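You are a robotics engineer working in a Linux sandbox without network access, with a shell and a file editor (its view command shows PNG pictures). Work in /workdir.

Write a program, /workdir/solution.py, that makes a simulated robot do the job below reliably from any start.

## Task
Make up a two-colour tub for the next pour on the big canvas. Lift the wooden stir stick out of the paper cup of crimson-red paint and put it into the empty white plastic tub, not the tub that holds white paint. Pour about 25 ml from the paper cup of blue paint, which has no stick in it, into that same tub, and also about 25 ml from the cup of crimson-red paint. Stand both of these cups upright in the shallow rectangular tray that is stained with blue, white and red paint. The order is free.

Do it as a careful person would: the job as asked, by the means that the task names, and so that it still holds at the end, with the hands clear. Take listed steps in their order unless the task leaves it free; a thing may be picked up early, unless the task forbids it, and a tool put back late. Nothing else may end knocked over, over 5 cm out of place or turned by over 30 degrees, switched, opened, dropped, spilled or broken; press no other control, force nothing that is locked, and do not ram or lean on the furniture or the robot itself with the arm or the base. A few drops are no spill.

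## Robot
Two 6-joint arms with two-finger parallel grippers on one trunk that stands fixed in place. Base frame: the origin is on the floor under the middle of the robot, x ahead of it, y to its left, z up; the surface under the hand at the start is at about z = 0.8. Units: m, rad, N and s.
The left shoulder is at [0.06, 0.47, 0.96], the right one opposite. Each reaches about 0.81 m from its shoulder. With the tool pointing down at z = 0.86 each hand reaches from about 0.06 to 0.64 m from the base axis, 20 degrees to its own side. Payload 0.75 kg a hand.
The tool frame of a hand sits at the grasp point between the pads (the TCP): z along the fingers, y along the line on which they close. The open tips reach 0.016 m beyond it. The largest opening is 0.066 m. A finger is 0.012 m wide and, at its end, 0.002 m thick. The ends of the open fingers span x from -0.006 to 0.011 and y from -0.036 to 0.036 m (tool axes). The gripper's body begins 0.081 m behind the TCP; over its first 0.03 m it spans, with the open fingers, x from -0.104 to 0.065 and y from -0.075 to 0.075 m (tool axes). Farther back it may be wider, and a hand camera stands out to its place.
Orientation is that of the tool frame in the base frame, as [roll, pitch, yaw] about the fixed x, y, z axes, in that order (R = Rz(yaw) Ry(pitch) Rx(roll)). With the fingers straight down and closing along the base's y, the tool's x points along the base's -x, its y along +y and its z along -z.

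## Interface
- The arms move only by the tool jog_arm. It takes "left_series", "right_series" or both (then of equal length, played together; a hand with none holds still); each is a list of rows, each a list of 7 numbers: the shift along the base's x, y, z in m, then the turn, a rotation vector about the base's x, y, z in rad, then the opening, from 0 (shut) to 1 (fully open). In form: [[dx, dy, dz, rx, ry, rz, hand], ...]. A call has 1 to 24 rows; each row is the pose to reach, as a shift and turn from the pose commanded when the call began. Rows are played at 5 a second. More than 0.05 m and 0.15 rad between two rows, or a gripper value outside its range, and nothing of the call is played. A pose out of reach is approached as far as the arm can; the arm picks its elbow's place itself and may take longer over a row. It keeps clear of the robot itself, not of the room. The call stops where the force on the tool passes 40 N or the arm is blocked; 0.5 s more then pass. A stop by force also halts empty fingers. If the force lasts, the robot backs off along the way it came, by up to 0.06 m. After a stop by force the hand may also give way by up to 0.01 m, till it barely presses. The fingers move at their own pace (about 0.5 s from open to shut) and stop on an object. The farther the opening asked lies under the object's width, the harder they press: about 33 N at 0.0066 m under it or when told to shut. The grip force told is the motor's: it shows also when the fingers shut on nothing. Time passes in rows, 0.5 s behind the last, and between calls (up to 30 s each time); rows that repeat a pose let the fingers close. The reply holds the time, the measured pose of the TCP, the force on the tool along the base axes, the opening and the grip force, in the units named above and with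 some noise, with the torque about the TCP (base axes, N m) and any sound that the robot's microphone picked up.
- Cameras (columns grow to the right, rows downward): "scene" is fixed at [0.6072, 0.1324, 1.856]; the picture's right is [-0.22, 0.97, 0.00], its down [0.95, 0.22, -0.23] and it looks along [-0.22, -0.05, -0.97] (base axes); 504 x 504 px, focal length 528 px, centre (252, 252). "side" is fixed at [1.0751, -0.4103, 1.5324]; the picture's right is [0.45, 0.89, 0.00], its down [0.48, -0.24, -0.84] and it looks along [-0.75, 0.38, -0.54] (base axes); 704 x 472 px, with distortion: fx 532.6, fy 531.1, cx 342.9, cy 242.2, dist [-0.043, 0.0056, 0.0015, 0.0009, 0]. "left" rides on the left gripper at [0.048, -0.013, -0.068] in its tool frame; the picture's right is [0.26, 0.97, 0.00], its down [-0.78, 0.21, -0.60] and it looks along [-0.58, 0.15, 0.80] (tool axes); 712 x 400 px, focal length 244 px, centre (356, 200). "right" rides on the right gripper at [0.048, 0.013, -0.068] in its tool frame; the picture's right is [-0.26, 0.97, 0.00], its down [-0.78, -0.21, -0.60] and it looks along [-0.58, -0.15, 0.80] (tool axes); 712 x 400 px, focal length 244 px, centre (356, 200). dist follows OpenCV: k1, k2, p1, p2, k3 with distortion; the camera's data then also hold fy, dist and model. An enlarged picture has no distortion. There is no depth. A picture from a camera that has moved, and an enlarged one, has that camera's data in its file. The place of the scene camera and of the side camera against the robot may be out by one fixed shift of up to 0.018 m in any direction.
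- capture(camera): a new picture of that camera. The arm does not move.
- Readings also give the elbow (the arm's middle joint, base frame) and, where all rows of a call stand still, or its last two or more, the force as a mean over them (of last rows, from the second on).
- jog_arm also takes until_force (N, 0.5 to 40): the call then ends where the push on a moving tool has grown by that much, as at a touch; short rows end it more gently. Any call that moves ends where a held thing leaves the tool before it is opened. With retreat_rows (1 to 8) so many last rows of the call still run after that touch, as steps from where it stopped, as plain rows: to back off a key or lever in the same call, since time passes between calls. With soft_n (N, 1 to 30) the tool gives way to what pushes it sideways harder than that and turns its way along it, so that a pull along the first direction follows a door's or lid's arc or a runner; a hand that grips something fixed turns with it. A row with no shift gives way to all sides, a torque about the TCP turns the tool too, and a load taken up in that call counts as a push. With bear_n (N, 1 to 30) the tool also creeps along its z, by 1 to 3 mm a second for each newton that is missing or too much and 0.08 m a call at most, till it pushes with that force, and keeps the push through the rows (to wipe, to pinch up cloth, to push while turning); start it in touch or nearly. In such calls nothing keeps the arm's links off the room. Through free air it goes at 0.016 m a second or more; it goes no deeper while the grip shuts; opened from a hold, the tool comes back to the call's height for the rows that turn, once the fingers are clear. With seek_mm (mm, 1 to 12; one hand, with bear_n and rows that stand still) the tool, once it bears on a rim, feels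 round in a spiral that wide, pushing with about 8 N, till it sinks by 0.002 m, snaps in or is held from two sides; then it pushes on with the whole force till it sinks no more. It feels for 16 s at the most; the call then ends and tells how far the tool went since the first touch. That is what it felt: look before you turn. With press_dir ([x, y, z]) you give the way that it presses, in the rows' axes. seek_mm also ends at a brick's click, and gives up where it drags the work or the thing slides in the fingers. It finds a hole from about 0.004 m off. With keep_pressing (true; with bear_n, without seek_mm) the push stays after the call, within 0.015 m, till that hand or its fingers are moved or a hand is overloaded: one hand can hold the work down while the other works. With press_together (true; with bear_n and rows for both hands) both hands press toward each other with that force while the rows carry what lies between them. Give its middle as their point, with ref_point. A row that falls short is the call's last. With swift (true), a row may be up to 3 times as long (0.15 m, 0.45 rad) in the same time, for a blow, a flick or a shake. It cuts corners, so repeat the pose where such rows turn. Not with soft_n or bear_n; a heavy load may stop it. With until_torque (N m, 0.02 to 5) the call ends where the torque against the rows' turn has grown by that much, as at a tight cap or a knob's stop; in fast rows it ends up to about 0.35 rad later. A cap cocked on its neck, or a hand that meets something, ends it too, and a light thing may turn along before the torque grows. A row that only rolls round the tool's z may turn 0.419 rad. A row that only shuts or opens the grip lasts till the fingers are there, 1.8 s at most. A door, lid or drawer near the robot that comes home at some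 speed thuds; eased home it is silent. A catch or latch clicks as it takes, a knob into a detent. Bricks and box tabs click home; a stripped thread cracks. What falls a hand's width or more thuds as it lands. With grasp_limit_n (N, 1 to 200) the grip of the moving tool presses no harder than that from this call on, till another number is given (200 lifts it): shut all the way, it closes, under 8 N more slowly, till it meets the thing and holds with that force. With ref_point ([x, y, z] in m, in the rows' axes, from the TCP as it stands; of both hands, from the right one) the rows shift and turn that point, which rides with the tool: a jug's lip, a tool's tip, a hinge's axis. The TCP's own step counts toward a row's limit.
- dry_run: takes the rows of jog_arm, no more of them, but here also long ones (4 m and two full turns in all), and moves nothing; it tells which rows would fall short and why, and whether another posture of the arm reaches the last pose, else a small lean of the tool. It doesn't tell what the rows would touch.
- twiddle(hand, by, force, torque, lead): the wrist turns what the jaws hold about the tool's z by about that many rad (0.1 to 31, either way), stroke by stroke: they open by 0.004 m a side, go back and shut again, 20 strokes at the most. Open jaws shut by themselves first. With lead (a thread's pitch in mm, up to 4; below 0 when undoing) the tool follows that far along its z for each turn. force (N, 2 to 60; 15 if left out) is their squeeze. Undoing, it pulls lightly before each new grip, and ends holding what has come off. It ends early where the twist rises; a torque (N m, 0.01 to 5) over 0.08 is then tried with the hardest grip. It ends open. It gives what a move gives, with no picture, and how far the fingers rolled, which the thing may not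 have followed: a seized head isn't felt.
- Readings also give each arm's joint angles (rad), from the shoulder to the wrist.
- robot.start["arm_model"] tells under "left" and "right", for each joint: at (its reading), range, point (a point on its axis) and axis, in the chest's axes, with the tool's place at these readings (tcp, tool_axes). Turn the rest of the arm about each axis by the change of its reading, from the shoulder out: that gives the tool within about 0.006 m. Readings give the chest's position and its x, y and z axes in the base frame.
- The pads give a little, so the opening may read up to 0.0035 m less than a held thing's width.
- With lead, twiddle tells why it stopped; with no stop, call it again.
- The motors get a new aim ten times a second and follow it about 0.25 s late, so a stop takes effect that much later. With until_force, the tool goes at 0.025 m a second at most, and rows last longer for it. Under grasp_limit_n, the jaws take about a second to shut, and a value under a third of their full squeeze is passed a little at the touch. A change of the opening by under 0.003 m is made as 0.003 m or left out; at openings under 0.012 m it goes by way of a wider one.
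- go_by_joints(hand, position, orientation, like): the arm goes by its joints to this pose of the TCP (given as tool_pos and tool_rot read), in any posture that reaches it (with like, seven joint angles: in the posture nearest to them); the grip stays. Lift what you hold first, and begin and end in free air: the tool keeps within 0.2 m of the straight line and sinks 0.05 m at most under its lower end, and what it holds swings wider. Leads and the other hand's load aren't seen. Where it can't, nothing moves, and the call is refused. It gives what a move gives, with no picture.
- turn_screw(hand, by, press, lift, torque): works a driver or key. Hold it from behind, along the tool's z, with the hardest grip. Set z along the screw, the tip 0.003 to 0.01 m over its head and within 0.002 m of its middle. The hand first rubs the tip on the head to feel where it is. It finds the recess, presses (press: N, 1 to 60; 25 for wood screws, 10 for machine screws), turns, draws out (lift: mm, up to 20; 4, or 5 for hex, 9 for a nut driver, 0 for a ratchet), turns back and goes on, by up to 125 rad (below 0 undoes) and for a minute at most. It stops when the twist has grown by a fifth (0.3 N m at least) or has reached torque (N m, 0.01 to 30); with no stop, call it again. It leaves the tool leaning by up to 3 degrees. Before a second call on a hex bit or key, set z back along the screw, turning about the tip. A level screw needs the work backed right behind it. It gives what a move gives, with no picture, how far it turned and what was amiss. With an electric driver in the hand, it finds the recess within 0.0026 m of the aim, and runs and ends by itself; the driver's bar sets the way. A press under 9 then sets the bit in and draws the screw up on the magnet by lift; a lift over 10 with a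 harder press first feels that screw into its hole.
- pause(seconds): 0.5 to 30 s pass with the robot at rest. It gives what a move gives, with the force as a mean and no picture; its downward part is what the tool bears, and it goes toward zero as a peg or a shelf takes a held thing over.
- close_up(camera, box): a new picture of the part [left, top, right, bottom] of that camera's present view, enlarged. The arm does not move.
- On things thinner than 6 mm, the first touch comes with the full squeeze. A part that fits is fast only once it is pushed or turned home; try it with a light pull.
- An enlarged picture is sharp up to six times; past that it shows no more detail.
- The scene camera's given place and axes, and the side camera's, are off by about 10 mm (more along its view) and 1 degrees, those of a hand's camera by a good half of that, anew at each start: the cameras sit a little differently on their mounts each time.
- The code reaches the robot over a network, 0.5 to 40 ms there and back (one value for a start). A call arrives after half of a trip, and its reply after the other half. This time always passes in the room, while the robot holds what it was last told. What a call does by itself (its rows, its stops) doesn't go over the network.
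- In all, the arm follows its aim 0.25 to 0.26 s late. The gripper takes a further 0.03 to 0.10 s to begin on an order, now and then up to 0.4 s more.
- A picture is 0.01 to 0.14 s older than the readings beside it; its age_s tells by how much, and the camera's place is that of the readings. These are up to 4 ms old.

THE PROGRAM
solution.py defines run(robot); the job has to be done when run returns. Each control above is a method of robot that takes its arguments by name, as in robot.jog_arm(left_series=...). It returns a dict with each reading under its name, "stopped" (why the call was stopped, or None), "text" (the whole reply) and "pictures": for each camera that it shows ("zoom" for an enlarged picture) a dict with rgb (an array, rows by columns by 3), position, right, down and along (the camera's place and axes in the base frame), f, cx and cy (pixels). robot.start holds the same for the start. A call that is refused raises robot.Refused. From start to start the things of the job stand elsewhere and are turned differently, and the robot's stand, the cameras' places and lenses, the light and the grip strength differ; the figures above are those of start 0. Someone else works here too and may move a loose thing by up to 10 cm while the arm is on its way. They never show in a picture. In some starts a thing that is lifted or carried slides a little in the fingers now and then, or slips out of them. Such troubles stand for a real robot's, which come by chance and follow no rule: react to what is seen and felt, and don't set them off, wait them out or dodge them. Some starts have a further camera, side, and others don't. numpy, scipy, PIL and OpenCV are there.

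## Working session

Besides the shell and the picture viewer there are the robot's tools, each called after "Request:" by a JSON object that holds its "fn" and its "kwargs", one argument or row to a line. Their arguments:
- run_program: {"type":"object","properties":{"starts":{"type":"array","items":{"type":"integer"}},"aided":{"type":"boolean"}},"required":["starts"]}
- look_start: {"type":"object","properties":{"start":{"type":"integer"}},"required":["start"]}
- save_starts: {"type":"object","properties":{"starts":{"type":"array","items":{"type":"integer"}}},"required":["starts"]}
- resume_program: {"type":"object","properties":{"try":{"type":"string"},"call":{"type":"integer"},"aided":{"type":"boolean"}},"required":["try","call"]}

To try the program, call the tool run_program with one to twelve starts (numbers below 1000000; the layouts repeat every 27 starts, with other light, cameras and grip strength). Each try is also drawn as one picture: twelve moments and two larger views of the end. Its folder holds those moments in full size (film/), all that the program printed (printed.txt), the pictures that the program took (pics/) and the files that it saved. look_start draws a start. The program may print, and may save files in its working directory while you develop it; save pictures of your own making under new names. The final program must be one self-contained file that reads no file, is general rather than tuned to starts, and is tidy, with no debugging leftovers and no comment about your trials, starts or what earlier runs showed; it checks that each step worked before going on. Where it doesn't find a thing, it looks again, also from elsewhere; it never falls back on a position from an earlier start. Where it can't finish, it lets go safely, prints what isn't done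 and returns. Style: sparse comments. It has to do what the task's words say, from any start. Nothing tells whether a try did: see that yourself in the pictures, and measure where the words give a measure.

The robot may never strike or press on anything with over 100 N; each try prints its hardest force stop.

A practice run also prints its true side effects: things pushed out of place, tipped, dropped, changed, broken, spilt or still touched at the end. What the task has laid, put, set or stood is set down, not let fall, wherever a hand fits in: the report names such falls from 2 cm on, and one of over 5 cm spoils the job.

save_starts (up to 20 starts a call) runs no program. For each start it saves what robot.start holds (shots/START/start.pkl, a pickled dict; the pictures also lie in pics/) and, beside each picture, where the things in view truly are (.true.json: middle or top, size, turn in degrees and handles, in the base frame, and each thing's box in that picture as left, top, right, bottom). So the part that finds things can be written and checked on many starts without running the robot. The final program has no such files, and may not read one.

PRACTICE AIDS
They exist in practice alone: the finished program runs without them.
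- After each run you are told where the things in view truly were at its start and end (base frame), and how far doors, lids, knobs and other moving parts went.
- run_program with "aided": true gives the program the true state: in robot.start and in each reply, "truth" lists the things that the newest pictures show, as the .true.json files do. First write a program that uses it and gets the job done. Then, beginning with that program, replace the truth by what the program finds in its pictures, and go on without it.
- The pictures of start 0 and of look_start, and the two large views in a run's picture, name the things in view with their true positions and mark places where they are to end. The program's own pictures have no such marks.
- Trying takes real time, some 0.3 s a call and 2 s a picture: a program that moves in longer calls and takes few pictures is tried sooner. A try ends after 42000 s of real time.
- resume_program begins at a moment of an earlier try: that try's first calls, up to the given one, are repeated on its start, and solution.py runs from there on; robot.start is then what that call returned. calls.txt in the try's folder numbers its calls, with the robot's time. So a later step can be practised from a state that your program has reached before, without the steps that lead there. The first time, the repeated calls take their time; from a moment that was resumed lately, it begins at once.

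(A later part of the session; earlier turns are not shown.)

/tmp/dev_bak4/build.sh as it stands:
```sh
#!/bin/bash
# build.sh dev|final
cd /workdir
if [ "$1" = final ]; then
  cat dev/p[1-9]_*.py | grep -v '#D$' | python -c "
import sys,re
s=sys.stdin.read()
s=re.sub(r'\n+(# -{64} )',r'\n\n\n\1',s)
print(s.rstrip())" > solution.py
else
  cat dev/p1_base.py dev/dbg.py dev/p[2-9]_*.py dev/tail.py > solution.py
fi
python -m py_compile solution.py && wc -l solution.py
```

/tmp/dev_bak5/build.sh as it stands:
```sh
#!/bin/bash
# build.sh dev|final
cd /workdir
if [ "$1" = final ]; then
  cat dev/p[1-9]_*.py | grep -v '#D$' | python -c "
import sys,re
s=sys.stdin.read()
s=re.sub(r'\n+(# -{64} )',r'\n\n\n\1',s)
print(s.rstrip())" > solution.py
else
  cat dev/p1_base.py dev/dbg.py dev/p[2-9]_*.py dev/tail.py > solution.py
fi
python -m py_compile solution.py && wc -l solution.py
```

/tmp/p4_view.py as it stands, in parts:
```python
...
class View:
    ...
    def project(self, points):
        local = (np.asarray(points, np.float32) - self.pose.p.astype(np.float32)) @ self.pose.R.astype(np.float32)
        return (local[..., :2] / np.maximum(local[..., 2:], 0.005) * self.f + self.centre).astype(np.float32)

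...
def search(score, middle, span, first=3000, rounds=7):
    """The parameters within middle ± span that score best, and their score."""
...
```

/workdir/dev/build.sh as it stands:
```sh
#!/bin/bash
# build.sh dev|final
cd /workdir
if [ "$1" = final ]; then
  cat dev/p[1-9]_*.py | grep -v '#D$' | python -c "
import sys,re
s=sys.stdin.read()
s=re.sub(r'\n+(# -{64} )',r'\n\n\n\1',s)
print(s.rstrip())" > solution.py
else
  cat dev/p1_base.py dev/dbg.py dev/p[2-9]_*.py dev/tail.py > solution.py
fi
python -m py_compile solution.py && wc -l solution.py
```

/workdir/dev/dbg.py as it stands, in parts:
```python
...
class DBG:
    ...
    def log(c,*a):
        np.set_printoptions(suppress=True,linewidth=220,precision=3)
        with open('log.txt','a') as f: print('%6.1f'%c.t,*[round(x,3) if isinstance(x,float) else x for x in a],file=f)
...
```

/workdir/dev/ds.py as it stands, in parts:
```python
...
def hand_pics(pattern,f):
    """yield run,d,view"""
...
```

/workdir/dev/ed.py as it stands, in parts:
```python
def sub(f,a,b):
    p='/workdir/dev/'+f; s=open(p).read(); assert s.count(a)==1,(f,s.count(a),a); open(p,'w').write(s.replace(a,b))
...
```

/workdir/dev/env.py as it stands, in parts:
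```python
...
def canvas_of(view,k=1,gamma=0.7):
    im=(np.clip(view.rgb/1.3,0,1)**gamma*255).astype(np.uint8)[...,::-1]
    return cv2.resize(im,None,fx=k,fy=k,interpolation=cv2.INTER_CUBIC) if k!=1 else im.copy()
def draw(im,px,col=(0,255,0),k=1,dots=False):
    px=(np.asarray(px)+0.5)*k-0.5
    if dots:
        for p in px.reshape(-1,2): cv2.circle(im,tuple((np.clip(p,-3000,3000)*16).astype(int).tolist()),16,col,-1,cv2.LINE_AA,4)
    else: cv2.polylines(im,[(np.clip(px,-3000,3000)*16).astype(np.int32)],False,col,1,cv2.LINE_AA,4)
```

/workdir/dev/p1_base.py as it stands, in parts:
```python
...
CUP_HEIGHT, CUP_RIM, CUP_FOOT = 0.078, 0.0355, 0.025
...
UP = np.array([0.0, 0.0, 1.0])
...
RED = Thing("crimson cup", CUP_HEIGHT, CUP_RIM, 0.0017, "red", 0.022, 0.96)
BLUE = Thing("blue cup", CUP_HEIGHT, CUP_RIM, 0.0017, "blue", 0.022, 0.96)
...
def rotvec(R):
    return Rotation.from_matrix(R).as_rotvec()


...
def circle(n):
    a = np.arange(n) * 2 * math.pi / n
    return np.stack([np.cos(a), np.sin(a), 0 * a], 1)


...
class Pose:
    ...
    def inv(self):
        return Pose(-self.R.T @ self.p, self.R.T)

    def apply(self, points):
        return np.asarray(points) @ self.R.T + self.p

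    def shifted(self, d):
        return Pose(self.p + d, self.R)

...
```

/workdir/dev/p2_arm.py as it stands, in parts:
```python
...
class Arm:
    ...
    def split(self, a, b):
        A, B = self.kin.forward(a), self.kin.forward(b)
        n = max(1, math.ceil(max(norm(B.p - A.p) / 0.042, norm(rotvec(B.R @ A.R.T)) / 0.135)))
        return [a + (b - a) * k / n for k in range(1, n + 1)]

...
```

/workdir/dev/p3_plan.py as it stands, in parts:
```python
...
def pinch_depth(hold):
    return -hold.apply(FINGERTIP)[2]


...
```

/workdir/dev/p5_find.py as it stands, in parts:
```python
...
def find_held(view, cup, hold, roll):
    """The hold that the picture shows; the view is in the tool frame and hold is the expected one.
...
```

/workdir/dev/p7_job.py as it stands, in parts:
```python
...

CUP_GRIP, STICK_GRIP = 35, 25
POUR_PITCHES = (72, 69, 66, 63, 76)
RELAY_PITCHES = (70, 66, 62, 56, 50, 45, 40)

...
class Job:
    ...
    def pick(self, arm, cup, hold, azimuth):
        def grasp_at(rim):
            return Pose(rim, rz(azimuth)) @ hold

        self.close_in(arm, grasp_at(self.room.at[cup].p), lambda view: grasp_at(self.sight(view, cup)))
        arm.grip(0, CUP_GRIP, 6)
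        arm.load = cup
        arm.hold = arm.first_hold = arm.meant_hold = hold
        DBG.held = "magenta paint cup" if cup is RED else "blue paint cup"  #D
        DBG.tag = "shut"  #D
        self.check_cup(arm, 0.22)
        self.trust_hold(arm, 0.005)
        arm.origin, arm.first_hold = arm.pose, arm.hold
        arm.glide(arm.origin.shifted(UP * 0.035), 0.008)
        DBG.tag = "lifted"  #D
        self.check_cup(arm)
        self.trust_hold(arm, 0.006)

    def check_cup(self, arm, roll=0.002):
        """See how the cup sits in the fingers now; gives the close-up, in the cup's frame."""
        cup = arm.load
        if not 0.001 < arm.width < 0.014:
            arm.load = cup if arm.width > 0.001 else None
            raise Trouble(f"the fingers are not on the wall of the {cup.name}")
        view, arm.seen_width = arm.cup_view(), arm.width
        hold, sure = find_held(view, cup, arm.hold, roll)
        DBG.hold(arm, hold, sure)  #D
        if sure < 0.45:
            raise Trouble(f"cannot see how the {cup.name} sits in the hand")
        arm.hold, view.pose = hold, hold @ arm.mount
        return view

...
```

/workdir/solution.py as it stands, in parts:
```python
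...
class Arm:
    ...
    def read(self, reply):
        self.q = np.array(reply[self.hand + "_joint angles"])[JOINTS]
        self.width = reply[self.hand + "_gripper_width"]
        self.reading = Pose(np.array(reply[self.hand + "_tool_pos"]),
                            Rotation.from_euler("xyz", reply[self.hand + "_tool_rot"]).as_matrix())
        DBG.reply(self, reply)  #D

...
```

```bash
cd /workdir && grep -n "survey\|MOVED\|find tray\|placed" runs/037_start273/log.txt | cut -c1-190 | head -30; cat runs/037_start273/printed.txt
```

```text
6:   9.4 find tray [0.514 0.155 0.837] 0.76 True
7:   9.4 survey empty tub [-0.011  0.012] crimson cup [-0.007  0.011] blue cup [-0.009  0.01 ] tray [-0.007  0.01 ]
10:  22.2 find tray [0.519 0.17  0.81 ] 0.74 True
14:  25.8 find tray [0.516 0.17  0.809] 0.72 True
18:  29.4 find tray [0.512 0.167 0.808] 0.76 True
23:  34.8 find tray [0.514 0.155 0.837] 0.76 True
24:  34.8 survey empty tub [-0.011  0.012] crimson cup [-0.007  0.011] blue cup [-0.009  0.01 ] tray [-0.007  0.01 ]
44: 104.6 find tray [0.514 0.155 0.838] 0.76 True
45: 104.6 survey empty tub [-0.012  0.01 ] crimson cup [-0.007  0.011] blue cup [-0.009  0.01 ] tray [-0.007  0.011]
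61: 140.3 placed [0.505 0.098 0.886] ([0.513, 0.084, 0.844], 3)
65: 151.2 find tray [0.515 0.16  0.824] 0.74 True
66: 151.2 survey empty tub [-0.012  0.01 ] crimson cup [-0.007  0.011] blue cup [-0.008  0.013] tray [-0.007  0.013]
74: 177.1 MOVED drip tray [0.522, 0.148, 0.811] 90.0 -> [0.522, 0.133, 0.811] 91.0 0 near
107: 280.9 find tray [0.516 0.147 0.817] 0.71 True
111: 292.3 placed [0.519 0.106 0.884] ([0.526, 0.094, 0.844], 1)
115: 302.8 find tray [0.515 0.147 0.82 ] 0.73 True
116: 302.8 survey empty tub [-0.012  0.01 ] crimson cup [-0.007  0.011] blue cup [-0.008  0.013] tray [-0.007  0.013]
135: 336.0 placed [0.647 0.254 0.884] ([0.655, 0.243, 0.841], 4)
139: 346.5 find tray [0.515 0.147 0.821] 0.73 True
140: 346.5 survey empty tub [-0.012  0.01 ] crimson cup [-0.008  0.011] blue cup [-0.008  0.013] tray [-0.007  0.013]
166: 393.3 placed [0.632 0.27  0.879] ([0.637, 0.26, 0.839], 1)
170: 403.2 find tray [0.515 0.147 0.819] 0.72 True
171: 403.2 survey empty tub [-0.012  0.01 ] crimson cup [-0.007  0.012] blue cup [-0.008  0.013] tray [-0.007  0.013]
214: 539.0 find tray [0.519 0.144 0.821] 0.81 True
218: 549.1 placed [0.52  0.193 0.884] ([0.526, 0.18, 0.844], 2)
223: 559.4 find tray [0.514 0.147 0.819] 0.72 True
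224: 559.4 survey empty tub [-0.012  0.01 ] crimson cup [-0.008  0.013] blue cup [-0.007  0.014] tray [-0.008  0.014]
230: 559.4 find tray [0.514 0.147 0.82 ] 0.71 True
231: 559.4 survey empty tub [-0.012  0.01 ] crimson cup [-0.008  0.013] blue cup [-0.007  0.014] tray [-0.007  0.014]
238: 595.4 MOVED magenta stir stick [0.342, 0.056, 0.866] 124.0 -> [0.342, 0.052, 0.968] 123.0 48 near
blue cup: 20.1 ml poured
cannot see how the crimson cup sits in the hand
the left arm was stopped: stopped in row 2 (left hand): the force on the tool passed its limit at 40 N (the readings are from after the stop); the commanded pose is now the measured one
the left arm was stopped: stopped in row 2 (left hand): the force on the tool passed its limit at 40 N (the readings are from after the stop); the commanded pose is now the measured one
crimson cup: 27.6 ml poured
Done.
tub tilt 121 115
```

```bash
cd /workdir && cat dev/ds.py dev/dd.py dev/ed.py dev/env.py dev/t_held2.py; cat dev/p4_view.py
```

```text
from env import *
def hand_pics(pattern,f):
    """yield run,d,view"""
    for r in sorted(sum([glob.glob(p) for p in pattern.split()],[])):
        if not os.path.exists(r+'/data.pkl'): continue
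        D=load(r); st=D['start']; M={}
        for d in D['pics']:
            if not f(d['tag']): continue
            if 'hand' not in d: yield r,d,View(d['pic']); continue
            h=d['hand']
            if 'mnt' in d: M[h]=Pose(*d['mnt'])
            if h not in M: M[h]=find_mount(st['pictures'][h],toolpose(st,h),st[h+'_gripper_width'])[0]
            d['mount']=M[h]; d['tool']=Pose(d['p'],d['R']@rot(d['twist']))
            v=hand_view(d['pic'],M[h],d['width']); v.pose=d['tool']@M[h]
            if d.get('load') in('crimson cup','blue cup') and not d['zoom']:
                cv2.fillConvexPoly(v.clear,v.outline((d['tool']@Pose(*d['hold0']).inv()).apply(CUP_POINTS*[1.08,1.08,1])),0)
            yield r,d,v
RUNS='runs/009_* runs/010_*'
from env import *
import json
def all_doses(names=('dev','035')):
    return sum([pickle.load(open(f'/workdir/dev/doses_{n}.pkl','rb')) for n in names],[])
def cupview(D,p):
    if 'f' in p: pc=json.load(open(p['f'][:-4]+'.json')); pc['rgb']=cv2.imread(p['f'])[...,::-1].copy()
    else: pc=dict(p['pic']); pc['rgb']=cv2.imdecode(pc['rgb'],1)
    m=Pose(*D['mount']); v=hand_view(pc,m,p['width']); v.pose=Pose(*p['hold'])@m
    return v
def wall(phi,z):
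    phi,z=np.broadcast_arrays(phi,z); r=INNER_RIM+INNER_TAPER*z
    return np.stack([r*np.cos(phi),r*np.sin(phi),z],-1)
def sub(f,a,b):
    p='/workdir/dev/'+f; s=open(p).read(); assert s.count(a)==1,(f,s.count(a),a); open(p,'w').write(s.replace(a,b))
def between(f,a,b,new):
    p='/workdir/dev/'+f; s=open(p).read(); i=s.index(a); j=s.index(b,i) if b else len(s); open(p,'w').write(s[:i]+new+s[j:])
import sys,pickle,glob,time; sys.path+=['/workdir','/workdir/dev']
from lay import truth
from mont import mont
from data import load,show
class _D:
    tag=''; verbose=False
    def log(s,*a):
        if s.verbose: print(*a)
    def __getattr__(s,n): return lambda *a,**k:None
DBG=_D()
import os
for f in sorted(glob.glob('/workdir/dev/p[1-9]_*.py')): exec(compile(open(f).read(),f,'exec'))
np.set_printoptions(suppress=True,precision=2,linewidth=220)
def start(s): return pickle.load(open(f'/workdir/shots/{s}/start.pkl','rb'))
def toolpose(st,h): return Pose(np.array(st[h+'_tool_pos']),Rotation.from_euler('xyz',st[h+'_tool_rot']).as_matrix())
def canvas_of(view,k=1,gamma=0.7):
    im=(np.clip(view.rgb/1.3,0,1)**gamma*255).astype(np.uint8)[...,::-1]
    return cv2.resize(im,None,fx=k,fy=k,interpolation=cv2.INTER_CUBIC) if k!=1 else im.copy()
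def draw(im,px,col=(0,255,0),k=1,dots=False):
    px=(np.asarray(px)+0.5)*k-0.5
    if dots:
        for p in px.reshape(-1,2): cv2.circle(im,tuple((np.clip(p,-3000,3000)*16).astype(int).tolist()),16,col,-1,cv2.LINE_AA,4)
    else: cv2.polylines(im,[(np.clip(px,-3000,3000)*16).astype(np.int32)],False,col,1,cv2.LINE_AA,4)
from ds import *
from multiprocessing import Pool
items=[]
for r,d,v in hand_pics('runs/023_* runs/024_*',lambda t:True):
    if not d['zoom'] or 'hold' not in d: continue
    v.pose=d['mount']
    if d['tag']=='shut': items.append([])
    items[-1].append((r[5:]+d['load'][0],d['tag'],d['t'],v,Pose(*d['hold0']),Pose(*d['hold']),RED if 'crim' in d['load'] else BLUE,d['tool'],d['width']))
def one(seq):
    hold=seq[0][4]; o=seq[0][0].replace('start',''); w0=0
    for n,tag,t,v,h0,h1,cup,tool,w in seq:
        up=hold.R@tool.R.T@UP
        hold,s=find_held(v,cup,hold,.22 if abs(w-w0)>.0004 and up[2]>.96 else .002); w0=w
        dp=norm(hold.inv().p-h1.inv().p)*1e3; up=hold.R@tool.R.T@UP
        if tag!='shut': o+=' (%.2f %.1f)'%DBG.gain
        if dp>2.5 or s<.7: o+=' {%s %.0f dp%.0f s%.2f}'%(tag[:5],t,dp,s)
        if up[2]<.96:
            u=copy.copy(v); u.pose=hold@v.pose; o+=' %.0f'%volume(*find_paint(u,cup,up)[:2])
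    return o
if __name__=='__main__': print('\n'.join(Pool(2).map(one,items,1)))

# ---------------------------------------------------------------- pictures

def camera_pose(picture):
    R = np.array([picture["right"], picture["down"], picture["along"]]).T
    return Pose(np.array(picture["position"]), Rotation.from_matrix(R).as_matrix())


class View:
    """A white-balanced picture, the pose of its camera, and by what angle that pose may be off."""

    def __init__(self, picture, pose=None):
        self.pose = pose or camera_pose(picture)
        self.f = np.array([picture["f"], picture.get("fy") or picture["f"]])
        self.centre = np.array([picture["cx"], picture["cy"]]) - 0.5
        rgb = picture["rgb"].astype(np.float32)
        if picture.get("dist") is not None:
            K = np.array([[self.f[0], 0, self.centre[0]], [0, self.f[1], self.centre[1]], [0, 0, 1]])
            rgb = cv2.undistort(rgb, K, np.array(picture["dist"], float))
        grey = rgb.min(2)
        bright = rgb[::3, ::3][grey[::3, ::3] >= np.median(grey)] + 1
        cast = np.median(bright / bright.mean(1, keepdims=True), axis=0)
        self.rgb = rgb / (cast * np.percentile(bright.mean(1), 75)).astype(np.float32)
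        self.clear = np.ones(grey.shape, np.float32)
        self.doubt = 0.035

    def project(self, points):
        local = (np.asarray(points, np.float32) - self.pose.p.astype(np.float32)) @ self.pose.R.astype(np.float32)
        return (local[..., :2] / np.maximum(local[..., 2:], 0.005) * self.f + self.centre).astype(np.float32)

    def onto(self, pixels, z):
        """Where the rays through these pixels meet the height z."""
        flat = (np.asarray(pixels) - self.centre) / self.f
        rays = np.concatenate([flat, np.ones_like(flat[..., :1])], -1) @ self.pose.R.T
        return self.pose.p + rays * (z - self.pose.p[2]) / rays[..., 2:]

    def scale(self, point):
        """Pixels per metre at this point."""
        return self.f[0] / max((point - self.pose.p) @ self.pose.R[:, 2], 0.01)

    def box(self, points):
        """The part of the picture that holds these points."""
        pixels, size = self.project(points), self.clear.shape[::-1]
        low = np.clip(pixels.min(0) - 6, 0, np.subtract(size, 40))
        return [int(v) for v in (*low, *np.clip(pixels.max(0) + 6, low + 40, size))]

    def at(self, image, points):
        return lookup(image, self.project(points))

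    def smooth(self, blur):
        return cv2.GaussianBlur(self.rgb, (0, 0), blur)

    def colour(self, name, blur=0.8):
        """From 0 to 1: how much each pixel looks like the named stuff."""
        r, g, b = cv2.split(self.smooth(blur))
        if name == "red":
            like = ramp((r - np.maximum(1.3 * g, b)) / (r + 0.03), 0.25, 0.5)
        elif name == "blue":
            like = ramp((b - np.maximum(1.3 * r, g)) / (b + 0.03), 0.25, 0.45)
        elif name == "stain":
            like = ramp((b - r) / (b + 0.1), 0.25, 0.45)
        elif name == "violet":
            like = ramp((np.minimum(r, b) - g) / (b + 0.2), 0.05, 0.15)
        elif name == "wood":
            like = ramp((g - b) / (r + 0.1), 0.1, 0.2) * ramp((r - g) / (r + 0.1), 0.02, 0.08)
        else:
            like = ramp(g, 0.5, 0.3)
        return like * self.clear

    def outline(self, points):
        return cv2.convexHull(np.clip(self.project(points), -5000, 5000).astype(np.int32))

    def without(self, *bodies):
        """The view with whatever these sets of points cover blanked out."""
        view = copy.copy(self)
        view.clear = self.clear.copy()
        for points in bodies:
            if np.all((points - self.pose.p) @ self.pose.R[:, 2] > 0):
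                cv2.fillConvexPoly(view.clear, self.outline(points), 0)
        return view

    def edges(self, blur, faint):
        """Each pixel's edge direction as a doubled angle, of length 1 for a clear edge."""
        log = np.log(self.smooth(blur) + 0.15)
        gx, gy = (cv2.Sobel(log, -1, *order, scale=blur / 8) for order in ((1, 0), (0, 1)))
        xx, yy, xy = (gx * gx).mean(2), (gy * gy).mean(2), (gx * gy).mean(2)
        weight = self.clear / (xx + yy + faint ** 2)
        return np.dstack([(yy - xx) * weight, -2 * xy * weight])


def ramp(value, zero, one):
    return np.clip((value - zero) / (one - zero), 0, 1)


def lookup(image, pixels):
    return cv2.remap(image, pixels.astype(np.float32), None, cv2.INTER_LINEAR)


def tangents(pixels):
    t = np.gradient(pixels, axis=-2)
    return t / (np.linalg.norm(t, axis=-1, keepdims=True) + 1e-9)


def normals(pixels):
    return tangents(pixels)[..., ::-1] * [1, -1]


def traced(edges, pixels):
    """How well the picture's edges run along each curve, point by point."""
    t, e = tangents(pixels), lookup(edges, pixels)
    return e[..., 0] * (t[..., 0] ** 2 - t[..., 1] ** 2) + e[..., 1] * 2 * t[..., 0] * t[..., 1]


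def search(score, middle, span, first=3000, rounds=7):
    """The parameters within middle ± span that score best, and their score."""
    random = np.random.default_rng(0)
    low, high = np.subtract(middle, span), np.add(middle, span)
    pool = np.vstack([middle, random.uniform(low, high, (first, len(low)))])
    values = np.concatenate([score(part) for part in np.array_split(pool, first // 4000 + 1)])
    step = np.array(span) * first ** (-1 / len(low)) * 2
    for _ in range(rounds):
        order = np.argsort(-values)[:30]
        pool, values = pool[order], values[order]
        mixed = pool[random.integers(30, size=(3, 500))]
        fresh = mixed[0] + 0.5 * (mixed[1] - mixed[2]) * random.random((500, 1))
        fresh = np.clip(fresh + random.normal(size=fresh.shape) * step * random.random((500, 1)), low, high)
        pool, values = np.vstack([pool, fresh]), np.concatenate([values, score(fresh)])
        step = step * 0.7
    return pool[values.argmax()], float(values.max())


# ---------------------------------------------------------------- the hand cameras

def finger_outlines(width, back=0.9):
    """Outer edge, tip and inner edge of each finger in the tool frame, running clockwise in the picture."""
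    tip = np.array([[0.0088, 0.002, 0.016], [0.0088, 0, 0.016], [-0.001, 0, 0.016]]) + [0, width / 2, 0]
    outer, inner = np.array([0.0061, 0.0129, -0.03]), np.array([-0.0108, 0.0029, -0.03])
    edges = [np.linspace(tip[0] + outer * back, tip[0] + outer * 0.1, 12),
             np.linspace(tip[1], tip[2], 8)[1:-1],
             np.linspace(tip[2] + inner * 0.1, tip[2] + inner * back, 12)]
    return [edge * [1, -1, 1] for edge in edges] + [edge[::-1] for edge in edges[::-1]]


def find_mount(picture, tool, width):
    """Where the hand camera really sits in the tool frame, from where it sees the fingers."""
    view = View(picture, tool.inv() @ camera_pose(picture))
    light = view.smooth(1.0).max(2)

    def contrast(image, shifts, gap):
        steps = []
        for edge in finger_outlines(width):
            pixels = view.project(edge - shifts[:, None])
            out = normals(pixels) * gap
            steps.append(lookup(image, pixels + out) - lookup(image, pixels - out))
        return np.hstack(steps)

    log = np.log(light + 0.1)
    shift, quality = search(lambda s: np.tanh(contrast(log, s, 3) / 0.6).mean(1), np.zeros(3), [0.024] * 3, 12000)
    shift, _ = search(lambda s: np.sqrt(np.maximum(contrast(light, s, 0.7), 0)).mean(1), shift, [0.005] * 3, 1000)
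    return view.pose.shifted(shift), quality


def hand_view(picture, mount, width):
    """The hand camera's view in the tool frame, with the fingers blanked out."""
    view = View(picture, mount)
    edges = [view.project(edge).astype(np.int32) for edge in finger_outlines(width, 1.6)]
    rgb = view.smooth(2.0)
    hidden = ((rgb.max(2) < 0.3) & (rgb.max(2) < 1.4 * rgb.min(2) + 0.02)).astype(np.uint8)
    hidden[:max(0, min(edges[1][0, 1], edges[4][-1, 1]))] = 0
    for finger in (edges[:3], edges[3:]):
        cv2.fillPoly(hidden, [np.vstack(finger)], 1)
    view.clear -= cv2.dilate(hidden, np.ones((9, 9), np.uint8))
    return view
```

```bash
cd /workdir && awk '$1>=104 && $1<=200' runs/037_start273/log.txt | cut -c1-190; grep -h "MOVED drip" runs/0*/log.txt | head -20
```

```text
 104.6 find empty tub [0.329 0.059 0.909] 0.76 True
 104.6 find crimson cup [0.69  0.248 0.853] 0.96 True
 104.6 find blue cup [ 0.504 -0.005  0.838] 0.91 True
 104.6 find tray [0.514 0.155 0.838] 0.76 True
 104.6 survey empty tub [-0.012  0.01 ] crimson cup [-0.007  0.011] blue cup [-0.009  0.01 ] tray [-0.007  0.011]
 104.6 find empty tub [0.338 0.054 0.936] 0.86 True
 104.6 leaning empty tub [0.303 0.113 0.918] 119.0 1.0
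 104.6 serve blue cup 0.283
 104.6 relay left 0.919 55.248
 120.3 find blue cup [ 0.508 -0.008  0.881] 0.89 True
 123.9 find blue cup [ 0.508 -0.007  0.881] 0.96 True
 126.4 FORCE [-21.  20.   0.] near [0.71 0.92 0.85 0.52 1.08 1.72]
 128.3 FORCE [-21.  18.   0.] near [0.71 0.92 0.84 0.52 1.08 1.72]
 128.3 hold shut w 0.006 sure 0.945 dp [ 2.   1.7 -1.6] dr [ 0.8 -1.1  0. ] ([0.517, -0.019, 0.841], 4)
 128.3 trust 21.55 -1.867 1.391
 131.2 hold lifted w 0.006 sure 0.971 dp [ 1.1  0.8 -1.1] dr [ 0.1 -2.6 -0. ] ([0.515, -0.019, 0.874], 3)
 131.2 trust 23.118 -1.568 2.589
 131.2 stand [0.504 0.1   0.881] 0.544 0
 134.9 hold stand w 0.006 sure 0.909 dp [-0.7 -0.4  0.3] dr [0.1 2.4 0. ] ([0.516, 0.084, 0.882], 3)
 140.3 miss [ 1.1 -2.4  5.2] stand
 140.3 placed [0.505 0.098 0.886] ([0.513, 0.084, 0.844], 3)
 151.2 find empty tub [0.329 0.06  0.909] 0.76 True
 151.2 find crimson cup [0.691 0.249 0.851] 0.96 True
 151.2 find blue cup [0.505 0.104 0.858] 0.89 True
 151.2 find tray [0.515 0.16  0.824] 0.74 True
 151.2 survey empty tub [-0.012  0.01 ] crimson cup [-0.007  0.011] blue cup [-0.008  0.013] tray [-0.007  0.013]
 151.2 find empty tub [0.338 0.054 0.936] 0.85 True
 151.2 leaning empty tub [0.302 0.114 0.917] 120.0 1.0
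 151.2 serve blue cup 0.967
 161.8 FORCE [-19.  14.  -6.] high [0.61 0.53 1.   0.21 1.42 1.82]
 161.8 find blue cup [0.505 0.098 0.888] 0.93 True
 167.2 find blue cup [0.507 0.099 0.885] 0.91 True
 175.2 FORCE [ 20. -14.  -2.] near [0.65 0.69 1.21 0.25 1.04 1.74]
 177.1 MOVED drip tray [0.522, 0.148, 0.811] 90.0 -> [0.522, 0.133, 0.811] 91.0 0 near
 177.1 hold shut w 0.003 sure 0.871 dp [-3.3  2.  -0.5] dr [ 2.4 -5.4 -0. ] ([0.514, 0.079, 0.847], 8)
 177.1 trust 31.898 -1.175 5.925
 179.9 hold lifted w 0.003 sure 0.896 dp [ 0.   0.  -0.1] dr [-0. -0. -0.] ([0.513, 0.078, 0.88], 8)
 179.9 trust 32.019 -0.122 0.038
 179.9 pour 0.629 [-0.017 -0.009 -0.   ] [ 0.007 -0.018  0.   ]
 184.2 FORCE [-18.  19. -14.] spot empty tub [0.78 0.52 0.81 0.08 1.62 2.16]
 184.2 find empty tub [0.335 0.065 0.917] 0.8 True
 187.8 hold pour blue cup w 0.003 sure 0.836 dp [ 0.1  0.  -0.3] dr [-0.1  0.2  0. ] ([0.29, 0.036, 0.974], 4)
 187.8 trust 32.298 -0.4 0.249
 195.4 pool [   2.238    0.03  -100.427] 0.928
 142.2 MOVED drip tray [0.52, 0.15, 0.811] 90.0 -> [0.523, 0.139, 0.811] 90.0 0 red put high
 177.1 MOVED drip tray [0.522, 0.148, 0.811] 90.0 -> [0.522, 0.133, 0.811] 91.0 0 near
```

```bash
cd /workdir && cat > dev/a.py <<'E'
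import sys; sys.path.insert(0,'dev')
from ds import *
ims=[]
for r,d,v in hand_pics('runs/037_start273',lambda t:t in('lifted','shut','stand')):
    if not d['zoom'] or 'hold' not in d or not 370<d['t']<390: continue
    v.pose=d['mount']; h0=Pose(*d['hold0'])
    print(d['tag'],d['t'],d['width'],d['truth']['magenta paint cup']['centre'],d['truth']['magenta paint cup'].get('tilt'))
    im=canvas_of(v)
    for sunk,roll,col in((0,.002,(0,0,255)),(.018,.002,(0,255,0)),(.018,.22,(255,0,0)),(.01,.22,(255,255,0))):
        h,s=find_held(v,RED,h0.shifted(UP*sunk),roll)
        print('  ',sunk,roll,round(s,2),(h.p-h0.p)*1e3,np.degrees(rotvec(h0.R@h.R.T)),pinch_depth(h)*1e3)
        draw(im,v.project(h.inv().apply(circle(40)*CUP_RIM)),col,dots=True)
    ims.append(cv2.resize(im,(500,int(500*im.shape[0]/im.shape[1]))))
H=max(i.shape[0] for i in ims)
cv2.imwrite('/tmp/m.png',np.hstack([np.pad(i,((0,H-i.shape[0]),(0,0),(0,0))) for i in ims]))
E
python dev/a.py
```

```text
shut 372.2 0.0047 [0.65, 0.247, 0.84] 2
   0 0.002 0.97 [-0.53  1.39  1.33] [0.01 0.81 0.  ] 29.286378247960414
   0.018 0.002 0.83 [-0.58  1.37  1.51] [0.16 0.59 0.  ] 29.14539522979824
   0.018 0.22 0.83 [-0.81  1.25  3.3 ] [ 2.1  -0.77  0.  ] 27.582412716361514
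   0.01 0.22 0.95 [-0.83  1.26  3.38] [ 2.17 -0.87 -0.  ] 27.517846194302713
lifted 375.1 0.0074 [0.658, 0.249, 0.851] 4
   0 0.002 0.31 [-6.32 -1.69 18.11] [-0.1  19.04 -0.  ] 6.845589202445697
   0.018 0.002 0.7 [-3.76 -1.49 40.99] [-0.13  0.12 -0.  ] -12.94273717553122
   0.018 0.22 0.74 [-3.43 -3.75 30.11] [-8.13  1.77  0.  ] -2.631104579137551
   0.01 0.22 0.58 [-2.36 -3.41 25.29] [-11.29   0.85   0.  ] 2.093501427225879
stand 385.5 0.0023 [0.638, 0.269, 0.86] 13
   0 0.002 0.51 [-3.43 -2.93 22.26] [-0.17 11.64 -0.  ] 4.073291157614534
   0.018 0.002 0.83 [-2.48 -2.35 21.83] [-0.05  9.93  0.  ] 4.790798286973513
   0.018 0.22 0.83 [-2.08 -2.89 19.31] [-2.48 10.13  0.  ] 7.199087456062548
   0.01 0.22 0.71 [-3.97 -3.73 21.07] [-1.68 13.09 -0.  ] 4.958627533417517
stand 385.5 0.0023 [0.637, 0.269, 0.86] 13
   0 0.002 0.93 [-1.01 -0.49  0.47] [-0.02  1.64  0.  ] 3.3122387115840386
   0.018 0.002 0.78 [-0.99 -0.47  0.58] [0.06 1.55 0.  ] 3.2247496191949754
   0.018 0.22 0.79 [-0.92 -0.6   0.01] [-0.46  1.63 -0.  ] 3.7609193849898226
   0.01 0.22 0.88 [-0.79 -0.71 -0.61] [-1.01  1.58 -0.  ] 4.379291104842073
```

View /tmp/m.png

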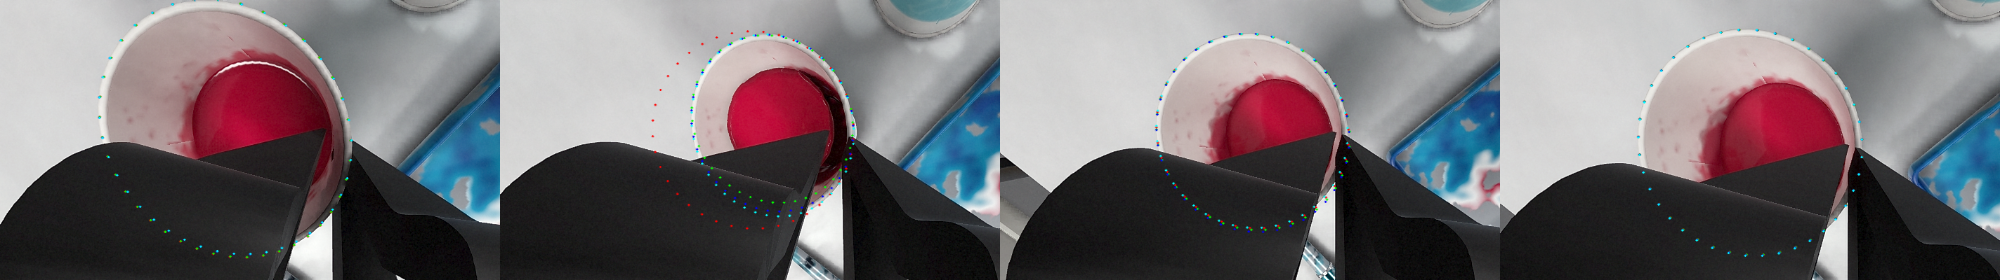

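```bash
cd /workdir && grep -h " hold " runs/03*/log.txt runs/02[3-9]*/log.txt 2>/dev/null | python -c "
import sys,re,numpy as np
L=[(float(re.search(r'sure ([-\d.]+)',l).group(1)),l) for l in sys.stdin if 'sure' in l]
s=np.array([a for a,_ in L]); print(len(s),np.percentile(s,[0,.5,1,2,5,10,50]))
for a,l in sorted(L)[:14]: print(l.strip()[:170])
"
```

```text
894 [0.309   0.48867 0.68665 0.77204 0.8569  0.896   0.961  ]
295.8 hold lifted w 0.008 sure 0.309 dp [ -2.6   1.6 -18.5] dr [-0.1 15.8 -0. ] ([0.691, 0.206, 0.841], 4)
375.1 hold lifted w 0.007 sure 0.309 dp [-6.3 -1.7 18.1] dr [-0.1 19.  -0. ] ([0.658, 0.249, 0.851], 4)
369.9 hold lifted w 0.002 sure 0.406 dp [ 0.4  2.5 20. ] dr [ 0.2 13.5 -0. ] ([0.424, -0.064, 0.842], 6)
649.9 hold lifted w 0.002 sure 0.436 dp [-9.4 -2.2 21.6] dr [-0.1 10.5  0. ] ([0.697, 0.223, 0.854], 1)
660.7 hold stand w 0.002 sure 0.471 dp [-6.  -0.4 22.2] dr [-0.1  4.  -0. ] ([0.693, 0.251, 0.845], 5)
385.5 hold stand w 0.002 sure 0.509 dp [-3.4 -2.9 22.3] dr [-0.2 11.6 -0. ] ([0.638, 0.269, 0.86], 13)
165.4 hold pour blue cup w 0.005 sure 0.641 dp [ 1.1 -0.5 -1. ] dr [ 0.1  5.7 -0. ] ([0.313, 0.068, 0.972], 50)
211.9 hold pour blue cup w 0.005 sure 0.643 dp [-1.6  0.8 -0.5] dr [ 0.1 -5.4  0. ] ([0.316, 0.065, 0.97], 50)
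378.7 hold stand w 0.004 sure 0.682 dp [-4.1  1.  19.8] dr [ 0.1  5.8 -0. ] ([0.41, -0.064, 0.841], 2)
202.2 hold lifted w 0.003 sure 0.687 dp [-2.3 -1.3 18.4] dr [-5.3 -3.1 -0. ] ([0.349, -0.113, 0.848], 5)
198.0 hold lifted w 0.003 sure 0.706 dp [-3.3 -2.4 16.9] dr [-0.1 -2.4  0. ] ([0.349, -0.088, 0.856], 3)
172.1 hold lifted w 0.003 sure 0.715 dp [-2.1  3.3 21.3] dr [ 0.2 -4.  -0. ] ([0.553, -0.034, 0.857], 5)
64.1 hold pour blue cup w 0.005 sure 0.717 dp [-0.9 -0.3  1.2] dr [ 0.1 -2.9 -0. ] ([0.318, 0.075, 0.98], 24)
119.0 hold pour blue cup w 0.005 sure 0.725 dp [-2.8  1.3  0.5] dr [ 0.1 -9.   0. ] ([0.314, 0.062, 0.973], 52)
```

```bash
cd /workdir && cat > dev/a.py <<'E'
import sys; sys.path.insert(0,'dev')
from ed import *
sub('p7_job.py','''        hold, sure = find_held(view, cup, arm.hold, roll)
''','''        hold, sure = find_held(view, cup, arm.hold, roll)
        if sure < 0.6:
            slid = find_held(view, cup, arm.hold.shifted(UP * pinch_depth(arm.hold) * 0.6), FREE_ROLL)
            if slid[1] > sure + 0.1:
                hold, sure = slid
''')
sub('p7_job.py','self.check_cup(arm, 0.22)','self.check_cup(arm, FREE_ROLL)')
sub('p7_job.py','CUP_GRIP, STICK_GRIP = 35, 25\n','CUP_GRIP, STICK_GRIP = 35, 25\nFREE_ROLL = 0.22\n')
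E
python dev/a.py
cat > dev/a.py <<'E'
import sys; sys.path.insert(0,'dev')
from ds import *
import subprocess,re
out=subprocess.run("grep -H ' hold ' runs/03*/log.txt runs/02[3-9]*/log.txt",shell=True,capture_output=True,text=True).stdout.split('\n')
low={}
for l in out:
    m=re.search(r'^(.*)/log.txt: *([\d.]+) hold .*sure ([-\d.]+)',l)
    if m and float(m.group(3))<.7: low.setdefault(m.group(1),[]).append(float(m.group(2)))
for run,ts in low.items():
  last=None
  for r,d,v in hand_pics(run,lambda t:True):
    if not d['zoom'] or 'hold' not in d: continue
    name='magenta paint cup' if 'crim' in d['load'] else 'blue paint cup'
    tc=np.array(d['truth'][name]['centre'])
    if min(abs(d['t']-t) for t in ts)<.1:
        v.pose=d['mount']; h0=Pose(*d['hold0']); cup=RED if 'crim' in d['load'] else BLUE
        print(r,d['tag'],round(d['t'],1),d['width'],'true slide',round(((d['p']-last[0])-(tc-last[1]))[2]*1e3,1),'depth0',round(pinch_depth(h0)*1e3,1))
        for hh,roll in((h0,.002),(h0.shifted(UP*pinch_depth(h0)*.6),.22)):
            h,s=find_held(v,cup,hh,roll)
            print('     ',round(s,2),(h.p-h0.p)*1e3,np.degrees(rotvec(h0.R@h.R.T)),round(pinch_depth(h)*1e3,1))
    last=(d['p'],tc)
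E
python dev/a.py
```

```text
runs/037_start273 lifted 375.1 0.0074 true slide 23.4 depth0 28.1
      0.31 [-6.32 -1.69 18.11] [-0.1  19.04 -0.  ] 6.8
      0.72 [-2.19 -3.04 27.26] [-9.6   0.18  0.  ] 0.3
runs/037_start273 stand 385.5 0.0023 true slide -0.0 depth0 28.1
      0.51 [-3.43 -2.93 22.26] [-0.17 11.64 -0.  ] 4.1
      0.82 [-2.07 -2.89 19.39] [-2.44 10.03 -0.  ] 7.1
runs/037_start273 stand 385.5 0.0023 true slide 0.0 depth0 4.1
      0.93 [-1.01 -0.49  0.47] [-0.02  1.64  0.  ] 3.3
      0.94 [-0.84 -0.81 -0.86] [-1.29  1.79  0.  ] 4.6
runs/023_start12 lifted 295.8 0.0084 true slide 36.3 depth0 26.4
      0.27 [ -1.4    0.26 -16.88] [ 0.07  8.2  -0.  ] 42.0
      0.07 [-13.78   0.33  -0.07] [  0.19 -26.02   0.  ] 28.9
runs/023_start2 lifted 202.2 0.0032 true slide 26.6 depth0 29.6
      0.31 [-1.24 -2.39 -2.27] [-0.08 -0.92  0.  ] 32.0
      0.76 [-3.58 -3.73 21.66] [-4.55  0.13 -0.  ] 7.7
runs/024_start39 pour blue cup 165.4 0.005 true slide 0.2 depth0 37.4
      0.72 [ 1.05 -0.49 -0.94] [0.15 5.59 0.  ] 37.6
      0.56 [-3.37  0.28 10.59] [-4.27 -7.09  0.  ] 27.4
runs/024_start39 pour blue cup 211.9 0.005 true slide -0.2 depth0 37.7
      0.71 [-1.58  0.75 -0.38] [ 0.17 -5.44  0.  ] 38.8
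      0.53 [-9.23 -0.2  15.17] [ -0.83 -29.04   0.  ] 24.6
runs/025_start1 lifted 369.9 0.0019 true slide 37.8 depth0 32.7
      0.41 [ 0.44  2.47 19.97] [ 0.16 13.5  -0.  ] 9.9
      0.7 [-0.2   4.35 33.05] [ 5.42 -3.79 -0.  ] 0.2
runs/025_start1 stand 378.7 0.0036 true slide -9.6 depth0 32.7
      0.68 [-4.15  0.96 19.83] [ 0.15  5.83 -0.  ] 11.7
      0.87 [-5.19  2.03 20.45] [ 1.49  6.04 -0.  ] 11.0
runs/025_start1 stand 378.7 0.0036 true slide 0.0 depth0 11.7
      0.9 [-2.39  1.27  2.55] [-0.1  1.6  0. ] 8.9
      0.88 [-3.38  1.35  3.65] [-1.13  2.93  0.  ] 7.5
runs/025_start1 lifted 649.9 0.0024 true slide 24.2 depth0 26.8
      0.44 [-9.4  -2.16 21.65] [-0.15 10.47  0.  ] 3.2
      0.83 [-6.   -2.33 25.02] [-2.65  0.32  0.  ] 1.7
runs/025_start1 stand 660.7 0.0022 true slide 3.0 depth0 26.8
      0.47 [-5.95 -0.38 22.2 ] [-0.08  4.04 -0.  ] 3.9
      0.89 [-4.46 -2.47 19.2 ] [-5.15  1.1   0.  ] 7.3
```

```bash
cd /workdir && rm -rf /tmp/dev_bak6 && cp -r dev /tmp/dev_bak6 && bash dev/build.sh final && grep -n "DBG\|open(" solution.py; awk 'length>120{print FILENAME": "FNR}' solution.py; python -m pyflakes solution.py 2>&1 | head; python - <<'E'
import ast,re
s=open('/workdir/solution.py').read(); t=ast.parse(s)
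names=[n.name for n in ast.walk(t) if isinstance(n,(ast.FunctionDef,ast.ClassDef))]
for n in t.body:
    if isinstance(n,ast.Assign):
        for x in ast.walk(n.targets[0]):
            if isinstance(x,ast.Name): names.append(x.id)
print([n for n in set(names) if len(re.findall(r'\b'+n+r'\b',s))<2])
attrs=set(re.findall(r'self\.(\w+) *(?:=|,)',s)); print([a for a in attrs if len(re.findall(r'\.'+a+r'\b',s))<2])
for f in ast.walk(t):
    if isinstance(f,ast.FunctionDef):
        st={x.id for x in ast.walk(f) if isinstance(x,ast.Name) and isinstance(x.ctx,ast.Store)}|{a.arg for a in f.args.args}
        ld={x.id for x in ast.walk(f) if isinstance(x,ast.Name) and isinstance(x.ctx,ast.Load)}
        if st-ld-{'_','self'}: print(f.name,st-ld-{'_','self'})
E
OMP_NUM_THREADS=1 timeout 500 python dev/fake.py "range(0,27,4)" "[21]" | tail -12
```

```text
1815 solution.py
python3.13: No module named pyflakes
['__matmul__']
[]
0 21 t360 cpu6 Done. relays 0 gap (0.019, 'crimson cup/near') (0.059, 'airbrush/stand')  0 []
4 21 t394 cpu10 Done. relays 2 gap (0.019, 'blue cup/stand') (0.017, 'upturned paper cup/near')  0 []
8 21 t365 cpu6 Done. relays 0 gap (0.019, 'blue cup/stand') (0.017, 'upturned paper cup/near')  0 []
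12 21 t366 cpu6 Done. relays 0 gap (0.019, 'crimson cup/near') (0.063, 'airbrush/spot empty tub')  0 []
16 21 t356 cpu6 Done. relays 0 gap (0.02, 'blue cup/stand') (0.053, 'airbrush/spot empty tub')  0 []
20 21 t394 cpu9 Done. relays 2 gap (0.019, 'blue cup/stand') (0.054, 'airbrush/spot empty tub')  0 []
24 21 t429 cpu11 Done. relays 3 gap (0.018, 'crimson cup/near') (0.009, 'blue stir stick/stand')  0 []
```

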